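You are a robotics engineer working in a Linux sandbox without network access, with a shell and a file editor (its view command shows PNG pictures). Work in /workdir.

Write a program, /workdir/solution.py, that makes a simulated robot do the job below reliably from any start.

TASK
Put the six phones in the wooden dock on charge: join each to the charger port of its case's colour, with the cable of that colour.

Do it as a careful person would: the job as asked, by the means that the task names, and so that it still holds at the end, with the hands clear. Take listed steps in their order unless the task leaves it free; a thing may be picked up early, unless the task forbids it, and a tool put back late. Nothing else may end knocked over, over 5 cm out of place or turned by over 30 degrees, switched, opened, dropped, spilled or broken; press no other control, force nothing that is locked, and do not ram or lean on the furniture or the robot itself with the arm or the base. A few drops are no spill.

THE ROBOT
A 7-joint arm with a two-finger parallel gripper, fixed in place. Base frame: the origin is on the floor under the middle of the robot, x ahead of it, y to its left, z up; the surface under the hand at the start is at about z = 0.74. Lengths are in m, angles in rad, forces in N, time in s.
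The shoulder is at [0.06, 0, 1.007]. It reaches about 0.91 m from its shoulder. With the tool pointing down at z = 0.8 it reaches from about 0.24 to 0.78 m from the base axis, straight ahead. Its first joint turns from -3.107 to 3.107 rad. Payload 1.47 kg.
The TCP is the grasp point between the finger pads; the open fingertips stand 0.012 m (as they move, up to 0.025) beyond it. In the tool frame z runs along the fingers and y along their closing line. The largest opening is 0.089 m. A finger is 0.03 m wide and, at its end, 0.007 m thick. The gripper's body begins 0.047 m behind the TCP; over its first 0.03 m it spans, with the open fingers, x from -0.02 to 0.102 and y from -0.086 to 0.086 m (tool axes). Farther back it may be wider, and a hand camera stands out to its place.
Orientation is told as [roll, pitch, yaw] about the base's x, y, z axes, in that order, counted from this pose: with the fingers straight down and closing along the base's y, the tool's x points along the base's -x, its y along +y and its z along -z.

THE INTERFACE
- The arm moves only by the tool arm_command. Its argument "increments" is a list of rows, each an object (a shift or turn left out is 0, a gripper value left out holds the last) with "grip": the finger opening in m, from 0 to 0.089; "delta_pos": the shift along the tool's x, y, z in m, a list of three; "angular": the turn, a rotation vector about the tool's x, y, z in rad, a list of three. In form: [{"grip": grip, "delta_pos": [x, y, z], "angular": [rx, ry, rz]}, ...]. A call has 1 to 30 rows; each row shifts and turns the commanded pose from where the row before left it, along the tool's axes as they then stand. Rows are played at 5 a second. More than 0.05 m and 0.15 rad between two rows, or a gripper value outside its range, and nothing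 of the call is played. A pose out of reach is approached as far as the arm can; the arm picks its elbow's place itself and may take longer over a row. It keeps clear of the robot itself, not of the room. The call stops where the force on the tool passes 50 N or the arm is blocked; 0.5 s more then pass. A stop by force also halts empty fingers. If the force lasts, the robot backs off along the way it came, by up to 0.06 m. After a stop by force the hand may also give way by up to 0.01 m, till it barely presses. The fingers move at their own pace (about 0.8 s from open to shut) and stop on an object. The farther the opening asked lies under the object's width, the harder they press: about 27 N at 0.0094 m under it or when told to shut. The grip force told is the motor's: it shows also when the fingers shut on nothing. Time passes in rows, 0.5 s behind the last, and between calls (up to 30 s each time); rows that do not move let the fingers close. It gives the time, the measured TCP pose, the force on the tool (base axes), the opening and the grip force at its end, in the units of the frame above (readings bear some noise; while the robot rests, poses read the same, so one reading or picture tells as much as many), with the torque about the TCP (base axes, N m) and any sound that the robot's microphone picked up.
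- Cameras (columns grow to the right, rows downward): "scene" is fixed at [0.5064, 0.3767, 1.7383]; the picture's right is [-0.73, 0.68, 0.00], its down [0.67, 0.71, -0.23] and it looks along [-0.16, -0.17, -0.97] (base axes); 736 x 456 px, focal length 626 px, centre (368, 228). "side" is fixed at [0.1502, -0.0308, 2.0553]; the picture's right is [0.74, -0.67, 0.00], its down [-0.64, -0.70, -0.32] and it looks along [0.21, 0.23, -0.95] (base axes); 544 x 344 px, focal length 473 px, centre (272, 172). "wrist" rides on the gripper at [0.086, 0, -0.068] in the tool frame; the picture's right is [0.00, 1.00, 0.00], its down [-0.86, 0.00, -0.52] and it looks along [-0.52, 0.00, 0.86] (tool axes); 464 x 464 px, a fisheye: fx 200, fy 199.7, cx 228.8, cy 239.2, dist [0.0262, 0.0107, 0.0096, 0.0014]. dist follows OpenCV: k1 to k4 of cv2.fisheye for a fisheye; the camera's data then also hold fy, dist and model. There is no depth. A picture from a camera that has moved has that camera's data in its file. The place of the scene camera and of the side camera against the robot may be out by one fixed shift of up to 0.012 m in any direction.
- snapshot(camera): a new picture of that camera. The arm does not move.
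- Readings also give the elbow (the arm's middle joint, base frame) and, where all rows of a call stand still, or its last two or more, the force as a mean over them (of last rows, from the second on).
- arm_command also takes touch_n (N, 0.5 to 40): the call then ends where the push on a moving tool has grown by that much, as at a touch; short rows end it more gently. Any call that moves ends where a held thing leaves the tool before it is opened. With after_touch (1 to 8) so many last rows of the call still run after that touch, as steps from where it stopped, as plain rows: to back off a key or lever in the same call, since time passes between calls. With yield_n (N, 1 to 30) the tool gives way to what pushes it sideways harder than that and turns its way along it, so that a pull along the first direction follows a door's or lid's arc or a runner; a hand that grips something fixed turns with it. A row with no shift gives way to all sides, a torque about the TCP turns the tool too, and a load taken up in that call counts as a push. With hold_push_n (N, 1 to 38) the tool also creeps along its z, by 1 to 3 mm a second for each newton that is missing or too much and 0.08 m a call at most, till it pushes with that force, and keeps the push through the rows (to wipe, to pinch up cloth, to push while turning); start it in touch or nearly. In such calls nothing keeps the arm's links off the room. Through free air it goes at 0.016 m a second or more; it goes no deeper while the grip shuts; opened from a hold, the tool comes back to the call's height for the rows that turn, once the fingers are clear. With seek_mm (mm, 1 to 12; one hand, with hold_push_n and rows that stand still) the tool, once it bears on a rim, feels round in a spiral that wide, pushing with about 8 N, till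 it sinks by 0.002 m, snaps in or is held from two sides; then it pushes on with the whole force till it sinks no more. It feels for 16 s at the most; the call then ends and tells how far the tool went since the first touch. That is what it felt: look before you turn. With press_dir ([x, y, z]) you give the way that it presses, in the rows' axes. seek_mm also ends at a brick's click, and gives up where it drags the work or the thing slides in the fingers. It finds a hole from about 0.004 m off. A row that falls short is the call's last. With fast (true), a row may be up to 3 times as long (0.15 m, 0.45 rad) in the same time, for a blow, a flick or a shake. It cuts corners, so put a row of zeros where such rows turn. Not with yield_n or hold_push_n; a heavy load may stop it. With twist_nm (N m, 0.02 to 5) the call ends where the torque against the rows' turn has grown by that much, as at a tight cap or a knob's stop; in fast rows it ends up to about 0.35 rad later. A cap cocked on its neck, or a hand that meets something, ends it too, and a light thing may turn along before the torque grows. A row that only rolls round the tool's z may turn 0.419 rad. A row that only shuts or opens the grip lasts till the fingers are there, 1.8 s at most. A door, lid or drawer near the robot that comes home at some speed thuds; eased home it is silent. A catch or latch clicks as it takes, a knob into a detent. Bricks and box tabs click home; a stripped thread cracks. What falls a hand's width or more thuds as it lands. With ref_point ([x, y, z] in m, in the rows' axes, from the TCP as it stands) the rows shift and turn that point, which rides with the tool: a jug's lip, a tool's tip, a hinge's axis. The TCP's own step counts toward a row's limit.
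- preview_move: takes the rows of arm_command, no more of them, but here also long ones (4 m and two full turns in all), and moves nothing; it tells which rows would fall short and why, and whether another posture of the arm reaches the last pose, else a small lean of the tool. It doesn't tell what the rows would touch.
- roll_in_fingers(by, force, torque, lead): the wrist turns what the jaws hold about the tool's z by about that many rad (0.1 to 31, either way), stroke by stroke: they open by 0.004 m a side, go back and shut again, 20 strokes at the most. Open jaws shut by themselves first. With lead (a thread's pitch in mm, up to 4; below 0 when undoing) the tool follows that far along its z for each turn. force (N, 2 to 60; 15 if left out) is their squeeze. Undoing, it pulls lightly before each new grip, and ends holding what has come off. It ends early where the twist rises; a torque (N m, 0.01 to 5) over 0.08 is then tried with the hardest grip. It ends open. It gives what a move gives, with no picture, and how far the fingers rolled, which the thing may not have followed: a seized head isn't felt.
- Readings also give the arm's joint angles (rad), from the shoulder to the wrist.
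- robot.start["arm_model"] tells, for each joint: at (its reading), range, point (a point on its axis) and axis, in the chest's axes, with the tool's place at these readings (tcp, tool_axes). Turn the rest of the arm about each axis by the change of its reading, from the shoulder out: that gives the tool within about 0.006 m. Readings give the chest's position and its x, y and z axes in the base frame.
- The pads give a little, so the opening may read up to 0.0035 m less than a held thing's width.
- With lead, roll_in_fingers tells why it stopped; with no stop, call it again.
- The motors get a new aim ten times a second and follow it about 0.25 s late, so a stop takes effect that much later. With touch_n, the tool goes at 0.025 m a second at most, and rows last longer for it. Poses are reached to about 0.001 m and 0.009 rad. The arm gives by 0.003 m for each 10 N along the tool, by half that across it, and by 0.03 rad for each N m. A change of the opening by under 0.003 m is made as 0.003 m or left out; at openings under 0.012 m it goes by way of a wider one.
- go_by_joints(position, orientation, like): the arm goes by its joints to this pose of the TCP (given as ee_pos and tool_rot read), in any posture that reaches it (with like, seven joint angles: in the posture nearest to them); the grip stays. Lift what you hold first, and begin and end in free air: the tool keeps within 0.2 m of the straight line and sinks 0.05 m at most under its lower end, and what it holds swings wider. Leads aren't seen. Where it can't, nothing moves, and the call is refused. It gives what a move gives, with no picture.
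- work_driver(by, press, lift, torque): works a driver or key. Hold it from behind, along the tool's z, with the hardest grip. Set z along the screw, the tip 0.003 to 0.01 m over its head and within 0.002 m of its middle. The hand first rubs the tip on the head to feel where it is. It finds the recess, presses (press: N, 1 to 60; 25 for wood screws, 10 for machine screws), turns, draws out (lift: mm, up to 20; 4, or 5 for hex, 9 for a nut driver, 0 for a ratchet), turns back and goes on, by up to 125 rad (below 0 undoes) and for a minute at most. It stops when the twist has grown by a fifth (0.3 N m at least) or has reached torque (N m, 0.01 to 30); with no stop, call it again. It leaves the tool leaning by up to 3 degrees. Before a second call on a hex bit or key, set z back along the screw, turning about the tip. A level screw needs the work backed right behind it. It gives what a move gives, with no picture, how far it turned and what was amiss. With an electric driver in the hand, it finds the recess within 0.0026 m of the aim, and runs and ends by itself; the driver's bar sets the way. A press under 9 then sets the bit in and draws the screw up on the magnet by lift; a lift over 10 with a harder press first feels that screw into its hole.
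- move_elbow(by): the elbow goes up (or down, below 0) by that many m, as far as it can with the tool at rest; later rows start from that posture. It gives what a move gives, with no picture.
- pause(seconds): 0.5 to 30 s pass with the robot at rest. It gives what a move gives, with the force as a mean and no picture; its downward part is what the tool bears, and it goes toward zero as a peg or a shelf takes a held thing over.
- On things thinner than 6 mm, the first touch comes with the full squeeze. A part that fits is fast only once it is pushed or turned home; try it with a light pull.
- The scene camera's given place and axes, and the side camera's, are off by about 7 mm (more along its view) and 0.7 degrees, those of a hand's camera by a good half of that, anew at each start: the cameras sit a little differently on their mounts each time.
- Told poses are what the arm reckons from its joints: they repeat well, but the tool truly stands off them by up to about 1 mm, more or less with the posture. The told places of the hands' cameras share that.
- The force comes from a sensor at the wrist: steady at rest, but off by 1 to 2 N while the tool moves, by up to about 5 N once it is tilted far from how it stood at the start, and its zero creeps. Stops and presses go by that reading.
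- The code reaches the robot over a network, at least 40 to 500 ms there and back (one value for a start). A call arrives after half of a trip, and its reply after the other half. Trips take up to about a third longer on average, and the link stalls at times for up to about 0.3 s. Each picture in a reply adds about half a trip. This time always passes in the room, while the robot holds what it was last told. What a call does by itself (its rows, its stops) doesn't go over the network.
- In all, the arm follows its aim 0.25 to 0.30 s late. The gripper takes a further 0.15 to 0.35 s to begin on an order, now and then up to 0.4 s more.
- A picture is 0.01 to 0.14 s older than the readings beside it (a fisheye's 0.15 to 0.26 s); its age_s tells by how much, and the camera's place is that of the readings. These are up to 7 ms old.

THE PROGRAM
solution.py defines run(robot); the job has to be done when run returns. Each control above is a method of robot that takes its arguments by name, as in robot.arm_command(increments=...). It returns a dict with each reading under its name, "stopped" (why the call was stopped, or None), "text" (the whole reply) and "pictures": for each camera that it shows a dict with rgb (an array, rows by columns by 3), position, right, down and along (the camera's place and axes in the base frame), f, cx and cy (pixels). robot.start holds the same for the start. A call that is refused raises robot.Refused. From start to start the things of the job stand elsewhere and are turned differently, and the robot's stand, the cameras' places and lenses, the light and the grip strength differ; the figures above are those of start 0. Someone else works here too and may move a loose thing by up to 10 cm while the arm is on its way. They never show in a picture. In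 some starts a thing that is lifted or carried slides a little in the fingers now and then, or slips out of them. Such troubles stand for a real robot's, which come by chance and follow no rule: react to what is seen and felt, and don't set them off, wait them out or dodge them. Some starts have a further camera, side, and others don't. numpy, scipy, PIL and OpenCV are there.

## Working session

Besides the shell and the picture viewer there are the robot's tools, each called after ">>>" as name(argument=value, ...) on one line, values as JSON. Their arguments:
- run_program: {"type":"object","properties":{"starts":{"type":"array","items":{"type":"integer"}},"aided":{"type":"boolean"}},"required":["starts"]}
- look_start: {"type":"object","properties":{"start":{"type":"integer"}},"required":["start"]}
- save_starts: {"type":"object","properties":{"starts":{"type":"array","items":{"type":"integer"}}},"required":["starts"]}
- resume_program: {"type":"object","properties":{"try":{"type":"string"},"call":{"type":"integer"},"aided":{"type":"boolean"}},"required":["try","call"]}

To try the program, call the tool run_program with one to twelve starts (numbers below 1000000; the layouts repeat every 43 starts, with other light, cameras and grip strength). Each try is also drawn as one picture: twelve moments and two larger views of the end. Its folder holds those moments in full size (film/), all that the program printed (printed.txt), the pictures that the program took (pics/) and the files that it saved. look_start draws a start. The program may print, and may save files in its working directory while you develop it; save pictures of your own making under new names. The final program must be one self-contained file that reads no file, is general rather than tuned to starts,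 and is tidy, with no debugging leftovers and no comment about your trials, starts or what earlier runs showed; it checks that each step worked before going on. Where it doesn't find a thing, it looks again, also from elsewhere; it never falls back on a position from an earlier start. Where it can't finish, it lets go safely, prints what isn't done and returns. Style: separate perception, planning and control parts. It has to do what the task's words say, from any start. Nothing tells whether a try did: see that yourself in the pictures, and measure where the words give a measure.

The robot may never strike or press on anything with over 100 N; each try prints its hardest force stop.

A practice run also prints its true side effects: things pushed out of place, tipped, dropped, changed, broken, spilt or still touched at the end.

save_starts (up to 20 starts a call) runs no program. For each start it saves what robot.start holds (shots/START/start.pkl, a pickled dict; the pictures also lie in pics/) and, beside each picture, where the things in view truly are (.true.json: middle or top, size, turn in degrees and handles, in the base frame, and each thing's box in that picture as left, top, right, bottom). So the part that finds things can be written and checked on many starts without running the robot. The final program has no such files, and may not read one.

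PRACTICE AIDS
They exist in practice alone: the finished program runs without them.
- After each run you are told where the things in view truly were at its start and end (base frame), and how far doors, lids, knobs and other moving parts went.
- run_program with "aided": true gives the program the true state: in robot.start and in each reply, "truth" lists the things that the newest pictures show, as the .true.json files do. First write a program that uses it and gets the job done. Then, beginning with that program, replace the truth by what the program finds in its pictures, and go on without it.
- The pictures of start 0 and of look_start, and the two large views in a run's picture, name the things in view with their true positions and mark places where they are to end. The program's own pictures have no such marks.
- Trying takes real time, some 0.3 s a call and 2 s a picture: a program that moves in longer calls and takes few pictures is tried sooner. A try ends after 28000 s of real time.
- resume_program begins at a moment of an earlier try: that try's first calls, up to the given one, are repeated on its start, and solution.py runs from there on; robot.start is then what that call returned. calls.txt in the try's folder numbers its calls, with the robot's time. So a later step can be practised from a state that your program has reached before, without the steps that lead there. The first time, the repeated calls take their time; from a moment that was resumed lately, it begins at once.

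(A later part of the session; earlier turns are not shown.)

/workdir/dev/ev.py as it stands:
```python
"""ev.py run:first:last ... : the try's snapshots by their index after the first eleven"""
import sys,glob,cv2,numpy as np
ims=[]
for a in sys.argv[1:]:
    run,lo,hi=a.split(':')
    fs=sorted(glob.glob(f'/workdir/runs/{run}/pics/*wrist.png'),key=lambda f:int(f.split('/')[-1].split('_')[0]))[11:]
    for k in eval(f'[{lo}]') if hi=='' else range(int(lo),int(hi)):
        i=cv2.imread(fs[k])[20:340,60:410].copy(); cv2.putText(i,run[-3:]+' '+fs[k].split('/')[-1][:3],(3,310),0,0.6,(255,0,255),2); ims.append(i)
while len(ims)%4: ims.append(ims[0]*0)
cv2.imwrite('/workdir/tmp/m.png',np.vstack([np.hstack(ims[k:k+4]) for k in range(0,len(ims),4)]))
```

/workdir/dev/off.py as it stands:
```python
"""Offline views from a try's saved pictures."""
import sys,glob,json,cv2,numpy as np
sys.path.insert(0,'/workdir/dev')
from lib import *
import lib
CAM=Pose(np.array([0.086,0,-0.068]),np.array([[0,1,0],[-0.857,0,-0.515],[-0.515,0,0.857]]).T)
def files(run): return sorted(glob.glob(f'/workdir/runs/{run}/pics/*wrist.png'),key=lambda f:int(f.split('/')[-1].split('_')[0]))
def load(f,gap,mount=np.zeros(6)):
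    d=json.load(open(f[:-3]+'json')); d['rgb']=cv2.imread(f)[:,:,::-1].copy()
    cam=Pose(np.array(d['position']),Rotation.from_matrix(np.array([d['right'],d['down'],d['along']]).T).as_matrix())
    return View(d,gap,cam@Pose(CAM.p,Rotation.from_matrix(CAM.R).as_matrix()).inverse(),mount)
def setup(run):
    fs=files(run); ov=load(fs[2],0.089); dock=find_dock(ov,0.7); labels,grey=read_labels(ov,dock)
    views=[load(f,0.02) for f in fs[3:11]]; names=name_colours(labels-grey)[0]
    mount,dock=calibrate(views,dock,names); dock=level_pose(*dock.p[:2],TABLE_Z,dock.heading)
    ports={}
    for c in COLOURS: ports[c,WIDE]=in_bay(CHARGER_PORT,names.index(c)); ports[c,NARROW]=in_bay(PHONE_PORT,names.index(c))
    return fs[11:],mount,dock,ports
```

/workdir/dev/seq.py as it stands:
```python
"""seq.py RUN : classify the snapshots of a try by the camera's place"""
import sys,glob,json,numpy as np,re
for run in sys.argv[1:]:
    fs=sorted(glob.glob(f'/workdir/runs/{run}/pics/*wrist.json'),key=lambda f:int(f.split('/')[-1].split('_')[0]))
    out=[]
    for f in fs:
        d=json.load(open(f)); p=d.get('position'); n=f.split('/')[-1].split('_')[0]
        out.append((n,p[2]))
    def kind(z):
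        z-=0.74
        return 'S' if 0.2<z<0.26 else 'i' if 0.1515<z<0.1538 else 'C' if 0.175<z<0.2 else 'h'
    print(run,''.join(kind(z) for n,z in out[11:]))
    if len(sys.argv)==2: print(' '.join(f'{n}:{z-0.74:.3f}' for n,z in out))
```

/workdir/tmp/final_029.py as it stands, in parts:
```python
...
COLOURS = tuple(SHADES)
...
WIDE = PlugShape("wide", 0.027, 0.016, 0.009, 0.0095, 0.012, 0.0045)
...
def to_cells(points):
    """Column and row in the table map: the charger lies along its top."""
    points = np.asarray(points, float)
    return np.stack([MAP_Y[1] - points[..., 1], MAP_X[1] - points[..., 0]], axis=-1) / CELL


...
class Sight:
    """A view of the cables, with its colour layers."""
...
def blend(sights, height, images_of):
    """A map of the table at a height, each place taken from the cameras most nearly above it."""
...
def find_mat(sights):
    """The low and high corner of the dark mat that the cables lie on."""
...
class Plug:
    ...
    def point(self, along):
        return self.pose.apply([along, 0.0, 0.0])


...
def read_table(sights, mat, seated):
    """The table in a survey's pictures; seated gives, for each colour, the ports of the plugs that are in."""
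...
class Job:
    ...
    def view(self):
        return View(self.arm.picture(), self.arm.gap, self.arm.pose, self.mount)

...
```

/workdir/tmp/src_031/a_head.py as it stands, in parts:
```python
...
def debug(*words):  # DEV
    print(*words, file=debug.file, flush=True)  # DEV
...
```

>>> run_program(starts=[137,138,139,140,141,142,143,144,145,146,147,148])

```text
start 137: the program ran to its end; ended at 697 s after 446 calls; force stops 0; side effects: none; picture: runs/031_start137/film.png
truly, at the start (base frame, m): green usb cable middle [0.198, 0.378, 0.742]; green wide plug middle [0.275, 0.409, 0.744], turned -83.0 degrees; green narrow plug middle [0.28, 0.365, 0.744], turned -83.0 degrees; black usb cable middle [0.388, 0.312, 0.742]; black wide plug middle [0.43, 0.384, 0.744], turned -46.0 degrees; black narrow plug middle [0.461, 0.352, 0.744], turned -46.0 degrees; red usb cable middle [0.397, 0.242, 0.742]; red wide plug middle [0.467, 0.289, 0.744], turned -72.0 degrees; red narrow plug middle [0.481, 0.247, 0.744], turned -72.0 degrees; white usb cable middle [0.474, 0.157, 0.742]; white wide plug middle [0.527, 0.221, 0.744], turned -55.0 degrees; white narrow plug middle [0.553, 0.185, 0.744], turned -55.0 degrees; yellow usb cable middle [0.512, 0.048, 0.742]; yellow wide plug middle [0.56, 0.117, 0.744], turned -50.0 degrees; yellow narrow plug middle [0.588, 0.083, 0.744], turned -50.0 degrees; blue usb cable middle [0.751, 0.01, 0.742]
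truly, at the end (base frame, m): green usb cable middle [0.497, 0.289, 0.769]; green wide plug middle [0.514, 0.359, 0.762], turned -45.0 degrees; green narrow plug middle [0.567, 0.348, 0.797], turned -45.0 degrees; black usb cable middle [0.689, 0.098, 0.769]; black wide plug middle [0.705, 0.167, 0.762], turned -45.0 degrees; black narrow plug middle [0.759, 0.157, 0.797], turned -45.0 degrees; red usb cable middle [0.37, 0.416, 0.768]; red wide plug middle [0.386, 0.486, 0.762], turned -45.0 degrees; red narrow plug middle [0.44, 0.475, 0.797], turned -45.0 degrees; white usb cable middle [0.625, 0.162, 0.769]; white wide plug middle [0.641, 0.231, 0.762], turned -45.0 degrees; white narrow plug middle [0.695, 0.22, 0.797], turned -45.0 degrees; yellow usb cable middle [0.434, 0.353, 0.768]; yellow wide plug middle [0.45, 0.422, 0.762], turned -45.0 degrees; yellow narrow plug middle [0.504, 0.412, 0.797], turned -45.0 degrees; blue usb cable middle [0.56, 0.226, 0.77]
All six phones are on charge.

start 138: the program ran to its end; ended at 1477 s after 1004 calls; force stops 0; side effects: none; picture: runs/031_start138/film.png
truly, at the start (base frame, m): green usb cable middle [0.424, 0.25, 0.742]; green wide plug middle [0.504, 0.226, 0.744], turned -122.0 degrees; green narrow plug middle [0.481, 0.189, 0.744], turned -122.0 degrees; black usb cable middle [0.395, 0.052, 0.743]; black wide plug middle [0.459, 0.106, 0.744], turned -64.0 degrees; black narrow plug middle [0.476, 0.068, 0.745], turned -63.0 degrees; red usb cable middle [0.417, 0.009, 0.743]; red wide plug middle [0.5, 0.015, 0.744], turned -102.0 degrees; red narrow plug middle [0.491, -0.028, 0.744], turned -102.0 degrees; white usb cable middle [0.363, -0.135, 0.742]; white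 wide plug middle [0.443, -0.109, 0.744], turned -87.0 degrees; white narrow plug middle [0.445, -0.153, 0.744], turned -87.0 degrees; yellow usb cable middle [0.436, -0.23, 0.742]; yellow wide plug middle [0.519, -0.218, 0.744], turned -97.0 degrees; yellow narrow plug middle [0.514, -0.262, 0.744], turned -97.0 degrees; blue usb cable middle [0.484, -0.353, 0.742]
truly, at the end (base frame, m): green usb cable middle [0.506, -0.047, 0.769]; green wide plug middle [0.567, -0.01, 0.762], turned -90.0 degrees; green narrow plug middle [0.597, -0.055, 0.797], turned -90.0 degrees; black usb cable middle [0.555, -0.274, 0.797]; black wide plug middle [0.558, -0.285, 0.748], turned -95.0 degrees; black narrow plug middle [0.552, -0.348, 0.756], turned -96.0 degrees; red usb cable middle [0.507, 0.133, 0.766]; red wide plug middle [0.567, 0.17, 0.763], turned -90.0 degrees; red narrow plug middle [0.597, 0.125, 0.797], turned -90.0 degrees; white usb cable middle [0.506, -0.227, 0.768]; white wide plug middle [0.567, -0.19, 0.763], turned -90.0 degrees; white narrow plug middle [0.597, -0.235, 0.797], turned -90.0 degrees; yellow usb cable middle [0.507, 0.042, 0.767]; yellow wide plug middle [0.567, 0.08, 0.762], turned -90.0 degrees; yellow narrow plug middle [0.598, 0.034, 0.797], turned -90.0 degrees; blue usb cable middle [0.506, -0.138, 0.768]
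Not done. These plugs are not in: black wide, black narrow.

start 139: the program ran to its end; ended at 785 s after 470 calls; force stops 0; side effects: none; picture: runs/031_start139/film.png
truly, at the start (base frame, m): green usb cable middle [0.367, 0.378, 0.742]; green wide plug middle [0.398, 0.455, 0.744], turned -37.0 degrees; green narrow plug middle [0.434, 0.429, 0.744], turned -37.0 degrees; black usb cable middle [0.361, 0.331, 0.744]; black wide plug middle [0.439, 0.359, 0.745], turned -87.0 degrees; black narrow plug middle [0.444, 0.315, 0.744], turned -86.0 degrees; red usb cable middle [0.473, 0.204, 0.742]; red wide plug middle [0.49, 0.286, 0.744], turned -27.0 degrees; red narrow plug middle [0.529, 0.266, 0.744], turned -27.0 degrees; white usb cable middle [0.542, 0.16, 0.742]; white wide plug middle [0.599, 0.221, 0.744], turned -58.0 degrees; white narrow plug middle [0.622, 0.184, 0.744], turned -58.0 degrees; yellow usb cable middle [0.626, 0.147, 0.742]; yellow wide plug middle [0.7, 0.191, 0.744], turned -80.0 degrees; yellow narrow plug middle [0.708, 0.148, 0.744], turned -80.0 degrees; blue usb cable middle [0.644, -0.055, 0.742]
truly, at the end (base frame, m): green usb cable middle [0.568, 0.289, 0.77]; green wide plug middle [0.585, 0.358, 0.762], turned -45.0 degrees; green narrow plug middle [0.639, 0.348, 0.797], turned -45.0 degrees; black usb cable middle [0.76, 0.099, 0.765]; black wide plug middle [0.776, 0.167, 0.761], turned -45.0 degrees; black narrow plug middle [0.829, 0.157, 0.796], turned -45.0 degrees; red usb cable middle [0.442, 0.416, 0.767]; red wide plug middle [0.458, 0.486, 0.762], turned -45.0 degrees; red narrow plug middle [0.511, 0.475, 0.797], turned -45.0 degrees; white usb cable middle [0.696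, 0.162, 0.768]; white wide plug middle [0.712, 0.231, 0.762], turned -45.0 degrees; white narrow plug middle [0.766, 0.221, 0.796], turned -45.0 degrees; yellow usb cable middle [0.51, 0.349, 0.77]; yellow wide plug middle [0.521, 0.422, 0.762], turned -45.0 degrees; yellow narrow plug middle [0.574, 0.411, 0.797], turned -45.0 degrees; blue usb cable middle [0.631, 0.225, 0.768]
All six phones are on charge.

start 140: the program ran to its end; ended at 788 s after 512 calls; force stops 0; side effects: none; picture: runs/031_start140/film.png
truly, at the start (base frame, m): green usb cable middle [0.209, 0.389, 0.742]; green wide plug middle [0.272, 0.444, 0.744], turned -64.0 degrees; green narrow plug middle [0.291, 0.404, 0.744], turned -64.0 degrees; black usb cable middle [0.38, 0.396, 0.742]; black wide plug middle [0.405, 0.475, 0.744], turned -32.0 degrees; black narrow plug middle [0.442, 0.452, 0.744], turned -32.0 degrees; red usb cable middle [0.4, 0.311, 0.743]; red wide plug middle [0.438, 0.384, 0.744], turned -44.0 degrees; red narrow plug middle [0.47, 0.357, 0.744], turned -44.0 degrees; white usb cable middle [0.443, 0.27, 0.743]; white wide plug middle [0.524, 0.294, 0.744], turned -87.0 degrees; white narrow plug middle [0.523, 0.255, 0.744], turned -84.0 degrees; yellow usb cable middle [0.597, 0.176, 0.742]; yellow wide plug middle [0.606, 0.258, 0.744], turned -23.0 degrees; yellow narrow plug middle [0.648, 0.244, 0.744], turned -22.0 degrees; blue usb cable middle [0.62, 0.135, 0.744]
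truly, at the end (base frame, m): green usb cable middle [0.495, 0.36, 0.773]; green wide plug middle [0.514, 0.429, 0.761], turned -45.0 degrees; green narrow plug middle [0.566, 0.418, 0.797], turned -45.0 degrees; black usb cable middle [0.688, 0.169, 0.768]; black wide plug middle [0.705, 0.238, 0.762], turned -45.0 degrees; black narrow plug middle [0.758, 0.227, 0.797], turned -45.0 degrees; red usb cable middle [0.371, 0.487, 0.768]; red wide plug middle [0.387, 0.557, 0.762], turned -45.0 degrees; red narrow plug middle [0.441, 0.546, 0.797], turned -45.0 degrees; white usb cable middle [0.625, 0.233, 0.769]; white wide plug middle [0.641, 0.302, 0.763], turned -45.0 degrees; white narrow plug middle [0.694, 0.291, 0.797], turned -45.0 degrees; yellow usb cable middle [0.434, 0.424, 0.768]; yellow wide plug middle [0.45, 0.493, 0.762], turned -45.0 degrees; yellow narrow plug middle [0.504, 0.483, 0.797], turned -45.0 degrees; blue usb cable middle [0.561, 0.297, 0.769]
All six phones are on charge.

start 141: the program ran to its end; ended at 884 s after 544 calls; force stops 0; side effects: none; picture: runs/031_start141/film.png
truly, at the start (base frame, m): green usb cable middle [0.278, 0.358, 0.742]; green wide plug middle [0.287, 0.441, 0.744], turned -22.0 degrees; green narrow plug middle [0.328, 0.425, 0.744], turned -22.0 degrees; black usb cable middle [0.269, 0.204, 0.742]; black wide plug middle [0.3, 0.281, 0.744], turned -37.0 degrees; black narrow plug middle [0.335, 0.255, 0.744], turned -37.0 degrees; red usb cable middle [0.381, 0.191, 0.742]; red wide plug middle [0.42, 0.265, 0.744], turned -44.0 degrees; red narrow plug middle [0.452, 0.235, 0.744], turned -44.0 degrees; white usb cable middle [0.491, 0.118, 0.742]; white wide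 plug middle [0.507, 0.2, 0.744], turned -26.0 degrees; white narrow plug middle [0.546, 0.18, 0.744], turned -26.0 degrees; yellow usb cable middle [0.515, 0.016, 0.742]; yellow wide plug middle [0.555, 0.09, 0.744], turned -44.0 degrees; yellow narrow plug middle [0.587, 0.059, 0.744], turned -44.0 degrees; blue usb cable middle [0.64, -0.038, 0.742]
truly, at the end (base frame, m): green usb cable middle [0.464, 0.254, 0.764]; green wide plug middle [0.479, 0.323, 0.762], turned -45.0 degrees; green narrow plug middle [0.532, 0.313, 0.797], turned -45.0 degrees; black usb cable middle [0.654, 0.063, 0.769]; black wide plug middle [0.67, 0.132, 0.763], turned -45.0 degrees; black narrow plug middle [0.723, 0.122, 0.797], turned -45.0 degrees; red usb cable middle [0.332, 0.381, 0.776]; red wide plug middle [0.351, 0.45, 0.763], turned -45.0 degrees; red narrow plug middle [0.405, 0.44, 0.797], turned -45.0 degrees; white usb cable middle [0.589, 0.127, 0.769]; white wide plug middle [0.606, 0.196, 0.762], turned -45.0 degrees; white narrow plug middle [0.659, 0.185, 0.797], turned -45.0 degrees; yellow usb cable middle [0.398, 0.317, 0.768]; yellow wide plug middle [0.415, 0.387, 0.762], turned -45.0 degrees; yellow narrow plug middle [0.468, 0.376, 0.797], turned -45.0 degrees; blue usb cable middle [0.525, 0.19, 0.768]
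All six phones are on charge.

start 142: the program ran to its end; ended at 913 s after 514 calls; force stops 0; side effects: none; picture: runs/031_start142/film.png
truly, at the start (base frame, m): green usb cable middle [0.337, 0.11, 0.742]; green wide plug middle [0.413, 0.143, 0.744], turned -82.0 degrees; green narrow plug middle [0.42, 0.1, 0.744], turned -82.0 degrees; black usb cable middle [0.337, 0.02, 0.742]; black wide plug middle [0.415, 0.05, 0.744], turned -84.0 degrees; black narrow plug middle [0.419, 0.006, 0.744], turned -84.0 degrees; red usb cable middle [0.345, -0.051, 0.742]; red wide plug middle [0.427, -0.038, 0.744], turned -97.0 degrees; red narrow plug middle [0.422, -0.082, 0.744], turned -97.0 degrees; white usb cable middle [0.403, -0.13, 0.742]; white wide plug middle [0.486, -0.14, 0.744], turned -112.0 degrees; white narrow plug middle [0.469, -0.181, 0.744], turned -112.0 degrees; yellow usb cable middle [0.369, -0.229, 0.742]; yellow wide plug middle [0.451, -0.249, 0.744], turned -119.0 degrees; yellow narrow plug middle [0.43, -0.288, 0.744], turned -119.0 degrees; blue usb cable middle [0.348, -0.442, 0.742]
truly, at the end (base frame, m): green usb cable middle [0.456, -0.097, 0.769]; green wide plug middle [0.517, -0.06, 0.763], turned -90.0 degrees; green narrow plug middle [0.547, -0.104, 0.797], turned -90.0 degrees; black usb cable middle [0.457, -0.367, 0.768]; black wide plug middle [0.517, -0.33, 0.763], turned -90.0 degrees; black narrow plug middle [0.547, -0.376, 0.797], turned -91.0 degrees; red usb cable middle [0.457, 0.082, 0.768]; red wide plug middle [0.517, 0.12, 0.762], turned -90.0 degrees; red narrow plug middle [0.548, 0.075, 0.797], turned -90.0 degrees; white usb cable middle [0.457, -0.277, 0.769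]; white wide plug middle [0.517, -0.24, 0.762], turned -90.0 degrees; white narrow plug middle [0.548, -0.285, 0.797], turned -90.0 degrees; yellow usb cable middle [0.457, -0.008, 0.768]; yellow wide plug middle [0.517, 0.03, 0.762], turned -90.0 degrees; yellow narrow plug middle [0.548, -0.015, 0.797], turned -90.0 degrees; blue usb cable middle [0.457, -0.187, 0.768]
All six phones are on charge.

start 143: the program ran to its end; ended at 723 s after 481 calls; force stops 0; side effects: none; picture: runs/031_start143/film.png
truly, at the start (base frame, m): green usb cable middle [0.446, 0.144, 0.742]; green wide plug middle [0.517, 0.188, 0.744], turned -74.0 degrees; green narrow plug middle [0.53, 0.146, 0.744], turned -74.0 degrees; black usb cable middle [0.346, 0.016, 0.742]; black wide plug middle [0.429, 0.015, 0.744], turned -106.0 degrees; black narrow plug middle [0.418, -0.027, 0.744], turned -106.0 degrees; red usb cable middle [0.46, -0.114, 0.742]; red wide plug middle [0.52, -0.104, 0.744], turned -65.0 degrees; red narrow plug middle [0.539, -0.144, 0.744], turned -65.0 degrees; white usb cable middle [0.349, -0.146, 0.742]; white wide plug middle [0.431, -0.129, 0.744], turned -93.0 degrees; white narrow plug middle [0.429, -0.173, 0.744], turned -93.0 degrees; yellow usb cable middle [0.441, -0.283, 0.742]; yellow wide plug middle [0.521, -0.258, 0.744], turned -88.0 degrees; yellow narrow plug middle [0.523, -0.302, 0.744], turned -88.0 degrees; blue usb cable middle [0.366, -0.296, 0.743]
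truly, at the end (base frame, m): green usb cable middle [0.508, -0.098, 0.767]; green wide plug middle [0.567, -0.06, 0.762], turned -90.0 degrees; green narrow plug middle [0.598, -0.105, 0.797], turned -90.0 degrees; black usb cable middle [0.507, -0.367, 0.769]; black wide plug middle [0.567, -0.33, 0.762], turned -90.0 degrees; black narrow plug middle [0.598, -0.375, 0.797], turned -90.0 degrees; red usb cable middle [0.515, 0.126, 0.778]; red wide plug middle [0.567, 0.12, 0.762], turned -90.0 degrees; red narrow plug middle [0.597, 0.075, 0.797], turned -90.0 degrees; white usb cable middle [0.506, -0.277, 0.769]; white wide plug middle [0.567, -0.24, 0.762], turned -90.0 degrees; white narrow plug middle [0.597, -0.285, 0.797], turned -90.0 degrees; yellow usb cable middle [0.507, -0.008, 0.767]; yellow wide plug middle [0.567, 0.03, 0.762], turned -90.0 degrees; yellow narrow plug middle [0.597, -0.015, 0.797], turned -90.0 degrees; blue usb cable middle [0.507, -0.188, 0.768]
All six phones are on charge.

start 144: the program ran to its end; ended at 732 s after 507 calls; force stops 0; side effects: none; picture: runs/031_start144/film.png
truly, at the start (base frame, m): green usb cable middle [0.309, 0.317, 0.742]; green wide plug middle [0.306, 0.401, 0.744], turned -13.0 degrees; green narrow plug middle [0.349, 0.391, 0.744], turned -13.0 degrees; black usb cable middle [0.249, 0.246, 0.743]; black wide plug middle [0.304, 0.308, 0.745], turned -57.0 degrees; black narrow plug middle [0.329, 0.271, 0.744], turned -57.0 degrees; red usb cable middle [0.39, 0.221, 0.742]; red wide plug middle [0.404, 0.303, 0.744], turned -25.0 degrees; red narrow plug middle [0.443, 0.285, 0.744], turned -25.0 degrees; white usb cable middle [0.493, 0.113, 0.742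]; white wide plug middle [0.491, 0.196, 0.744], turned -14.0 degrees; white narrow plug middle [0.534, 0.186, 0.744], turned -14.0 degrees; yellow usb cable middle [0.497, -0.006, 0.742]; yellow wide plug middle [0.526, 0.072, 0.744], turned -36.0 degrees; yellow narrow plug middle [0.562, 0.047, 0.744], turned -36.0 degrees; blue usb cable middle [0.699, -0.019, 0.742]
truly, at the end (base frame, m): green usb cable middle [0.462, 0.254, 0.769]; green wide plug middle [0.479, 0.323, 0.762], turned -45.0 degrees; green narrow plug middle [0.532, 0.313, 0.797], turned -45.0 degrees; black usb cable middle [0.652, 0.063, 0.769]; black wide plug middle [0.67, 0.132, 0.762], turned -45.0 degrees; black narrow plug middle [0.722, 0.12, 0.797], turned -45.0 degrees; red usb cable middle [0.336, 0.381, 0.765]; red wide plug middle [0.351, 0.45, 0.761], turned -45.0 degrees; red narrow plug middle [0.405, 0.44, 0.797], turned -45.0 degrees; white usb cable middle [0.59, 0.127, 0.769]; white wide plug middle [0.606, 0.196, 0.762], turned -45.0 degrees; white narrow plug middle [0.66, 0.186, 0.797], turned -45.0 degrees; yellow usb cable middle [0.398, 0.317, 0.768]; yellow wide plug middle [0.415, 0.387, 0.762], turned -45.0 degrees; yellow narrow plug middle [0.468, 0.376, 0.797], turned -45.0 degrees; blue usb cable middle [0.525, 0.19, 0.768]
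All six phones are on charge.

start 145: the program ran to its end; ended at 720 s after 510 calls; force stops 0; side effects: none; picture: runs/031_start145/film.png
truly, at the start (base frame, m): green usb cable middle [0.145, 0.499, 0.742]; green wide plug middle [0.217, 0.541, 0.744], turned -75.0 degrees; green narrow plug middle [0.229, 0.498, 0.744], turned -75.0 degrees; black usb cable middle [0.24, 0.329, 0.742]; black wide plug middle [0.272, 0.406, 0.744], turned -38.0 degrees; black narrow plug middle [0.307, 0.379, 0.744], turned -38.0 degrees; red usb cable middle [0.39, 0.303, 0.742]; red wide plug middle [0.404, 0.386, 0.744], turned -25.0 degrees; red narrow plug middle [0.444, 0.368, 0.744], turned -25.0 degrees; white usb cable middle [0.424, 0.189, 0.742]; white wide plug middle [0.425, 0.273, 0.744], turned -16.0 degrees; white narrow plug middle [0.466, 0.26, 0.744], turned -16.0 degrees; yellow usb cable middle [0.461, 0.143, 0.744]; yellow wide plug middle [0.497, 0.217, 0.745], turned -42.0 degrees; yellow narrow plug middle [0.532, 0.19, 0.744], turned -43.0 degrees; blue usb cable middle [0.559, 0.118, 0.742]
truly, at the end (base frame, m): green usb cable middle [0.427, 0.36, 0.768]; green wide plug middle [0.443, 0.429, 0.762], turned -45.0 degrees; green narrow plug middle [0.496, 0.419, 0.797], turned -45.0 degrees; black usb cable middle [0.619, 0.169, 0.766]; black wide plug middle [0.634, 0.238, 0.762], turned -45.0 degrees; black narrow plug middle [0.688, 0.228, 0.797], turned -45.0 degrees; red usb cable middle [0.3, 0.487, 0.767]; red wide plug middle [0.316, 0.556, 0.761], turned -45.0 degrees; red narrow plug middle [0.369, 0.546, 0.797], turned -45.0 degrees; white usb cable middle [0.554, 0.233, 0.769]; white wide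 plug middle [0.571, 0.302, 0.762], turned -45.0 degrees; white narrow plug middle [0.624, 0.292, 0.797], turned -45.0 degrees; yellow usb cable middle [0.364, 0.424, 0.765]; yellow wide plug middle [0.38, 0.493, 0.762], turned -45.0 degrees; yellow narrow plug middle [0.433, 0.483, 0.796], turned -45.0 degrees; blue usb cable middle [0.491, 0.296, 0.767]
All six phones are on charge.

start 146: the program ran to its end; ended at 784 s after 503 calls; force stops 0; side effects: none; picture: runs/031_start146/film.png
truly, at the start (base frame, m): green usb cable middle [0.155, 0.515, 0.742]; green wide plug middle [0.203, 0.583, 0.744], turned -50.0 degrees; green narrow plug middle [0.231, 0.549, 0.744], turned -50.0 degrees; black usb cable middle [0.232, 0.373, 0.743]; black wide plug middle [0.286, 0.437, 0.745], turned -56.0 degrees; black narrow plug middle [0.311, 0.401, 0.744], turned -56.0 degrees; red usb cable middle [0.299, 0.436, 0.742]; red wide plug middle [0.37, 0.481, 0.744], turned -74.0 degrees; red narrow plug middle [0.383, 0.439, 0.744], turned -74.0 degrees; white usb cable middle [0.4, 0.356, 0.742]; white wide plug middle [0.473, 0.397, 0.744], turned -76.0 degrees; white narrow plug middle [0.484, 0.354, 0.744], turned -76.0 degrees; yellow usb cable middle [0.417, 0.235, 0.742]; yellow wide plug middle [0.491, 0.274, 0.744], turned -77.0 degrees; yellow narrow plug middle [0.501, 0.231, 0.744], turned -77.0 degrees; blue usb cable middle [0.599, 0.184, 0.742]
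truly, at the end (base frame, m): green usb cable middle [0.426, 0.431, 0.77]; green wide plug middle [0.443, 0.5, 0.762], turned -45.0 degrees; green narrow plug middle [0.496, 0.49, 0.797], turned -45.0 degrees; black usb cable middle [0.618, 0.24, 0.768]; black wide plug middle [0.634, 0.309, 0.762], turned -45.0 degrees; black narrow plug middle [0.688, 0.298, 0.797], turned -45.0 degrees; red usb cable middle [0.299, 0.558, 0.768]; red wide plug middle [0.316, 0.627, 0.762], turned -45.0 degrees; red narrow plug middle [0.369, 0.616, 0.797], turned -45.0 degrees; white usb cable middle [0.554, 0.303, 0.769]; white wide plug middle [0.57, 0.372, 0.762], turned -45.0 degrees; white narrow plug middle [0.624, 0.362, 0.797], turned -45.0 degrees; yellow usb cable middle [0.363, 0.494, 0.767]; yellow wide plug middle [0.38, 0.564, 0.762], turned -45.0 degrees; yellow narrow plug middle [0.433, 0.553, 0.797], turned -45.0 degrees; blue usb cable middle [0.49, 0.367, 0.769]
All six phones are on charge.

start 147: the program ran to its end; ended at 757 s after 515 calls; force stops 0; side effects: none; picture: runs/031_start147/film.png
truly, at the start (base frame, m): green usb cable middle [0.316, 0.19, 0.742]; green wide plug middle [0.396, 0.169, 0.744], turned -120.0 degrees; green narrow plug middle [0.374, 0.13, 0.744], turned -120.0 degrees; black usb cable middle [0.301, 0.012, 0.742]; black wide plug middle [0.361, 0.069, 0.744], turned -62.0 degrees; black narrow plug middle [0.382, 0.031, 0.744], turned -62.0 degrees; red usb cable middle [0.41, 0.029, 0.742]; red wide plug middle [0.48, 0.073, 0.744], turned -108.0 degrees; red narrow plug middle [0.467, 0.031, 0.744], turned -108.0 degrees; white usb cable middle [0.393, -0.175, 0.742]; white wide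 plug middle [0.45, -0.118, 0.744], turned -55.0 degrees; white narrow plug middle [0.476, -0.154, 0.744], turned -55.0 degrees; yellow usb cable middle [0.349, -0.249, 0.742]; yellow wide plug middle [0.417, -0.2, 0.744], turned -70.0 degrees; yellow narrow plug middle [0.432, -0.241, 0.744], turned -70.0 degrees; blue usb cable middle [0.395, -0.382, 0.742]
truly, at the end (base frame, m): green usb cable middle [0.456, -0.047, 0.769]; green wide plug middle [0.517, -0.01, 0.762], turned -90.0 degrees; green narrow plug middle [0.547, -0.055, 0.797], turned -90.0 degrees; black usb cable middle [0.458, -0.318, 0.767]; black wide plug middle [0.517, -0.28, 0.762], turned -90.0 degrees; black narrow plug middle [0.548, -0.325, 0.797], turned -90.0 degrees; red usb cable middle [0.498, 0.109, 0.759]; red wide plug middle [0.517, 0.17, 0.762], turned -90.0 degrees; red narrow plug middle [0.547, 0.125, 0.796], turned -90.0 degrees; white usb cable middle [0.456, -0.221, 0.769]; white wide plug middle [0.517, -0.19, 0.762], turned -90.0 degrees; white narrow plug middle [0.548, -0.235, 0.797], turned -90.0 degrees; yellow usb cable middle [0.456, 0.043, 0.769]; yellow wide plug middle [0.517, 0.08, 0.762], turned -90.0 degrees; yellow narrow plug middle [0.548, 0.035, 0.797], turned -90.0 degrees; blue usb cable middle [0.455, -0.137, 0.769]
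All six phones are on charge.

start 148: the program ran to its end; ended at 631 s after 440 calls; force stops 0; side effects: none; picture: runs/031_start148/film.png
truly, at the start (base frame, m): green usb cable middle [0.166, 0.432, 0.742]; green wide plug middle [0.24, 0.471, 0.744], turned -78.0 degrees; green narrow plug middle [0.25, 0.428, 0.744], turned -78.0 degrees; black usb cable middle [0.27, 0.359, 0.742]; black wide plug middle [0.33, 0.417, 0.744], turned -61.0 degrees; black narrow plug middle [0.351, 0.379, 0.744], turned -61.0 degrees; red usb cable middle [0.353, 0.223, 0.742]; red wide plug middle [0.375, 0.304, 0.744], turned -31.0 degrees; red narrow plug middle [0.413, 0.281, 0.744], turned -31.0 degrees; white usb cable middle [0.457, 0.171, 0.742]; white wide plug middle [0.495, 0.245, 0.744], turned -43.0 degrees; white narrow plug middle [0.527, 0.215, 0.744], turned -43.0 degrees; yellow usb cable middle [0.52, 0.095, 0.742]; yellow wide plug middle [0.542, 0.176, 0.744], turned -30.0 degrees; yellow narrow plug middle [0.58, 0.154, 0.744], turned -30.0 degrees; blue usb cable middle [0.559, 0.01, 0.742]
truly, at the end (base frame, m): green usb cable middle [0.462, 0.325, 0.769]; green wide plug middle [0.479, 0.394, 0.762], turned -45.0 degrees; green narrow plug middle [0.532, 0.384, 0.797], turned -45.0 degrees; black usb cable middle [0.653, 0.134, 0.768]; black wide plug middle [0.67, 0.203, 0.762], turned -45.0 degrees; black narrow plug middle [0.723, 0.192, 0.797], turned -45.0 degrees; red usb cable middle [0.334, 0.452, 0.768]; red wide plug middle [0.351, 0.521, 0.762], turned -45.0 degrees; red narrow plug middle [0.404, 0.51, 0.797], turned -45.0 degrees; white usb cable middle [0.59, 0.197, 0.769]; white wide plug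 middle [0.606, 0.266, 0.762], turned -45.0 degrees; white narrow plug middle [0.66, 0.256, 0.797], turned -45.0 degrees; yellow usb cable middle [0.398, 0.388, 0.768]; yellow wide plug middle [0.415, 0.458, 0.762], turned -45.0 degrees; yellow narrow plug middle [0.468, 0.447, 0.797], turned -45.0 degrees; blue usb cable middle [0.525, 0.261, 0.768]
All six phones are on charge.
```

```bash
cd /workdir; python3 dev/seq.py $(cd runs; ls -d 031_*) | sed 's/SSSSiihiih/J /g; s/SSSSiih/p /g'; python3 dev/seq.py 031_start138 031_start137 | head -1
```

```text
031_start137 J J J J J J CCCCCC
031_start138 p SSSSiiiiCJ SSSSiiCCp J SSSSiiCCJ J J SSSSiSSSSiiCCSSSSiiCSSSSiiCCSSSSiSSSSip CCSSSSSSSSSiiCCSSSSiiiiCCSSSSiiiiCSSSSiiiiCCSSSSiiCSSSSiiCSSSSiiCSSSSCCCCCC
031_start139 p J p ihCJ J J J CCCCCC
031_start140 p J J J p CJ J J CCCCCC
031_start141 J SSSSSJ SSSSSSSSSihhSSSSSJ p J J J CCCCCC
031_start142 p p J J J J J J CCCCCC
031_start143 J J J p J J J CCCCCC
031_start144 J SSSSSJ SSSSSJ SSSSSJ SSSSSJ J CCCCCC
031_start145 p J J J J Cp J J CCCCCC
031_start146 J SSSSiiCp J J J J J CCCCCC
031_start147 J p p J J J J J CCCCCC
031_start148 J J J p hihJ SSSShhhiihCCCCCC
031_start138 SSSSiihSSSSiiiiCSSSSiihiihSSSSiiCCSSSSiihSSSSiihiihSSSSiiCCSSSSiihiihSSSSiihiihSSSSiihiihSSSSiSSSSiiCCSSSSiiCSSSSiiCCSSSSiSSSSiSSSSiihCCSSSSSSSSSiiCCSSSSiiiiCCSSSSiiiiCSSSSiiiiCCSSSSiiCSSSSiiCSSSSiiCSSSSCCCCCC
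```

View /workdir/runs/031_start138/film.png

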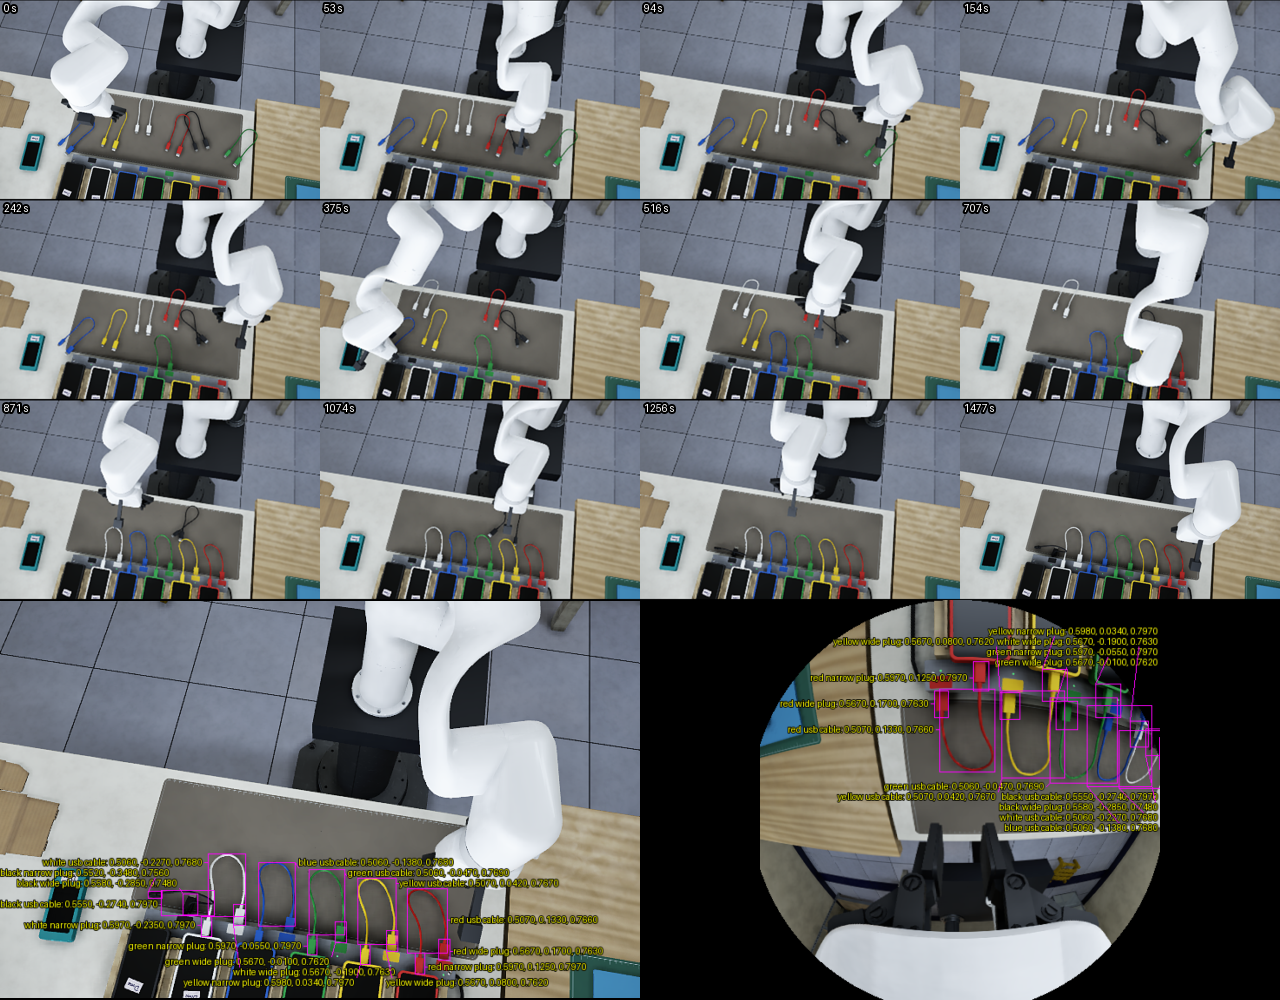

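```bash
cd /workdir; python3 - <<'E'
s='SSSSiihSSSSiiiiCSSSSiihiihSSSSiiCCSSSSiihSSSSiihiihSSSSiiCCSSSSiihiihSSSSiihiihSSSSiihiihSSSSiSSSSiiCCSSSSiiCSSSSiiCCSSSSiSSSSiSSSSiihCCSSSSSSSSSiiCCSSSSiiiiCCSSSSiiiiCSSSSiiiiCCSSSSiiCSSSSiiCSSSSiiCSSSSCCCCCC'
import re
print([(m.start(),m.group()) for m in re.finditer('[^S]+',s)])
E
python3 dev/ev.py 031_start138:4,11,30,55,93,98,106,113,121,126,131,133,134,145,153,163:
```

```text
[(4, 'iih'), (11, 'iiiiC'), (20, 'iihiih'), (30, 'iiCC'), (38, 'iih'), (45, 'iihiih'), (55, 'iiCC'), (63, 'iihiih'), (73, 'iihiih'), (83, 'iihiih'), (93, 'i'), (98, 'iiCC'), (106, 'iiC'), (113, 'iiCC'), (121, 'i'), (126, 'i'), (131, 'iihCC'), (145, 'iiCC'), (153, 'iiiiCC'), (163, 'iiiiC'), (172, 'iiiiCC'), (182, 'iiC'), (189, 'iiC'), (196, 'iiC'), (203, 'CCCCCC')]
```

View /workdir/tmp/m.png

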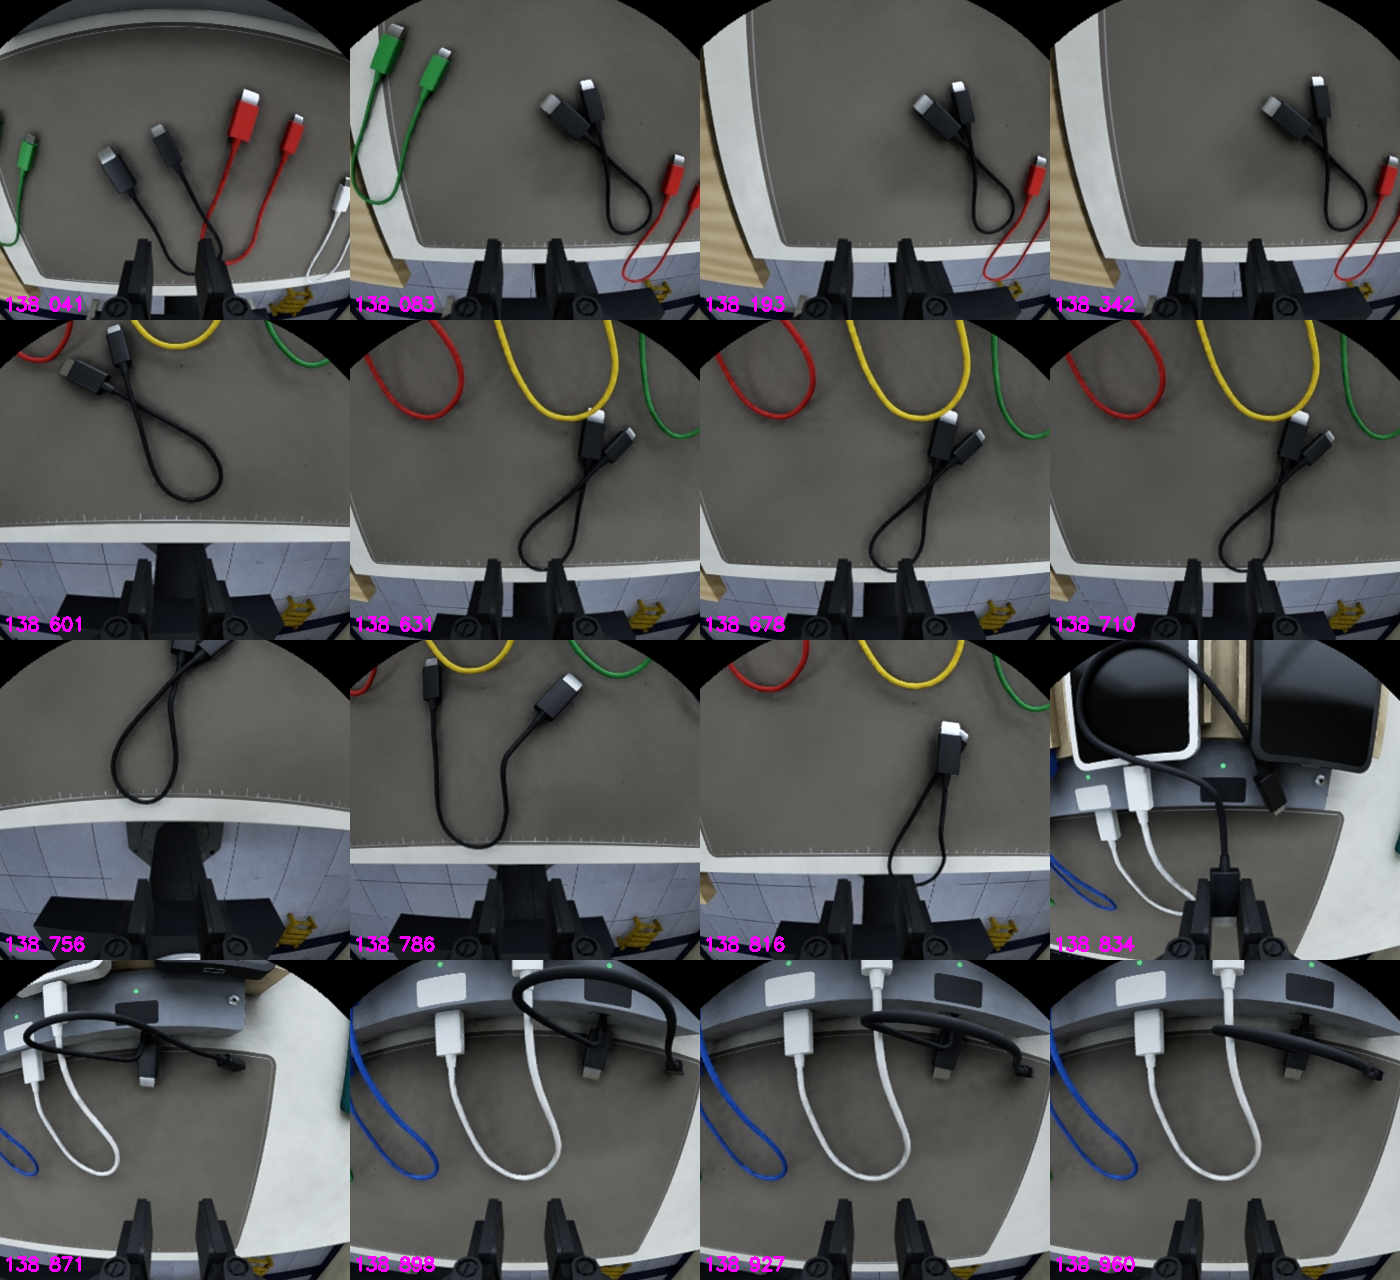

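```bash
cd /workdir/dev; cat > t43.py <<'E'
from off import *
import io,importlib.util; lib.debug.file=io.StringIO()
sp=importlib.util.spec_from_file_location('fin29','/workdir/tmp/final_029.py'); F=importlib.util.module_from_spec(sp); sys.modules['fin29']=F; sp.loader.exec_module(F)
new=lib.colour_layers
ims=[]
def draw(t,sights,dock):
    im=blend(sights,0.005,lambda s:s.view.rgb).clip(0,255)[:,:,::-1].astype(np.uint8).copy()
    for c,cab in t.cables.items():
        for p in cab.plugs.values():
            a,b=(tuple(to_cells(p.point(x)).round().astype(int)) for x in (-0.012,0.03)); cv2.arrowedLine(im,a,b,(255,0,255) if p.shape is WIDE else (255,255,0),1)
    return im[:290,100:850]
for run,k in (('031_start141',10),('031_start144',10)):
    fs,mount,dock,ports=setup(run)
    for fn in (F.colour_layers,new):
        lib.colour_layers=fn
        S=[Sight(load(f,0.089,mount),dock) for f in fs[k:k+4]]; mat=find_mat(S)
        t=read_table(S,mat,{c:{} for c in COLOURS})
        print(run,mat,{c:[(p.shape.name[0],round(p.score,2)) for p in t.cables[c].plugs.values()] for c in COLOURS})
    ims.append(draw(t,S,dock))
cv2.imwrite('/workdir/tmp/m.png',cv2.resize(np.vstack(ims),None,fx=1.4,fy=1.4))
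E
python3 t43.py
```

```text
031_start141 (array([-0.253, -0.564]), array([-0.018,  0.064])) {'red': [('w', 0.68)], 'yellow': [('w', 0.88), ('n', 0.86)], 'green': [('w', 0.92)], 'blue': [('w', 0.96), ('n', 0.88)], 'white': [('w', 0.96), ('n', 0.96)], 'black': [('w', 0.92), ('n', 0.94)]}
031_start141 (array([-0.253, -0.564]), array([-0.018,  0.064])) {'red': [('w', 0.68)], 'yellow': [('w', 0.88), ('n', 0.86)], 'green': [('w', 0.92)], 'blue': [('w', 0.96), ('n', 0.88)], 'white': [('w', 0.96), ('n', 0.96)], 'black': [('w', 0.92), ('n', 0.94)]}
031_start144 (array([-0.252, -0.564]), array([-0.018,  0.058])) {'red': [('w', 0.94)], 'yellow': [('w', 0.85), ('n', 0.89)], 'green': [('w', 0.72)], 'blue': [('w', 0.96), ('n', 0.92)], 'white': [('w', 0.95), ('n', 0.97)], 'black': [('w', 0.94), ('n', 0.89)]}
031_start144 (array([-0.252, -0.564]), array([-0.018,  0.058])) {'red': [('w', 0.94)], 'yellow': [('w', 0.85), ('n', 0.89)], 'green': [('w', 0.72)], 'blue': [('w', 0.96), ('n', 0.92)], 'white': [('w', 0.95), ('n', 0.97)], 'black': [('w', 0.94), ('n', 0.89)]}
```

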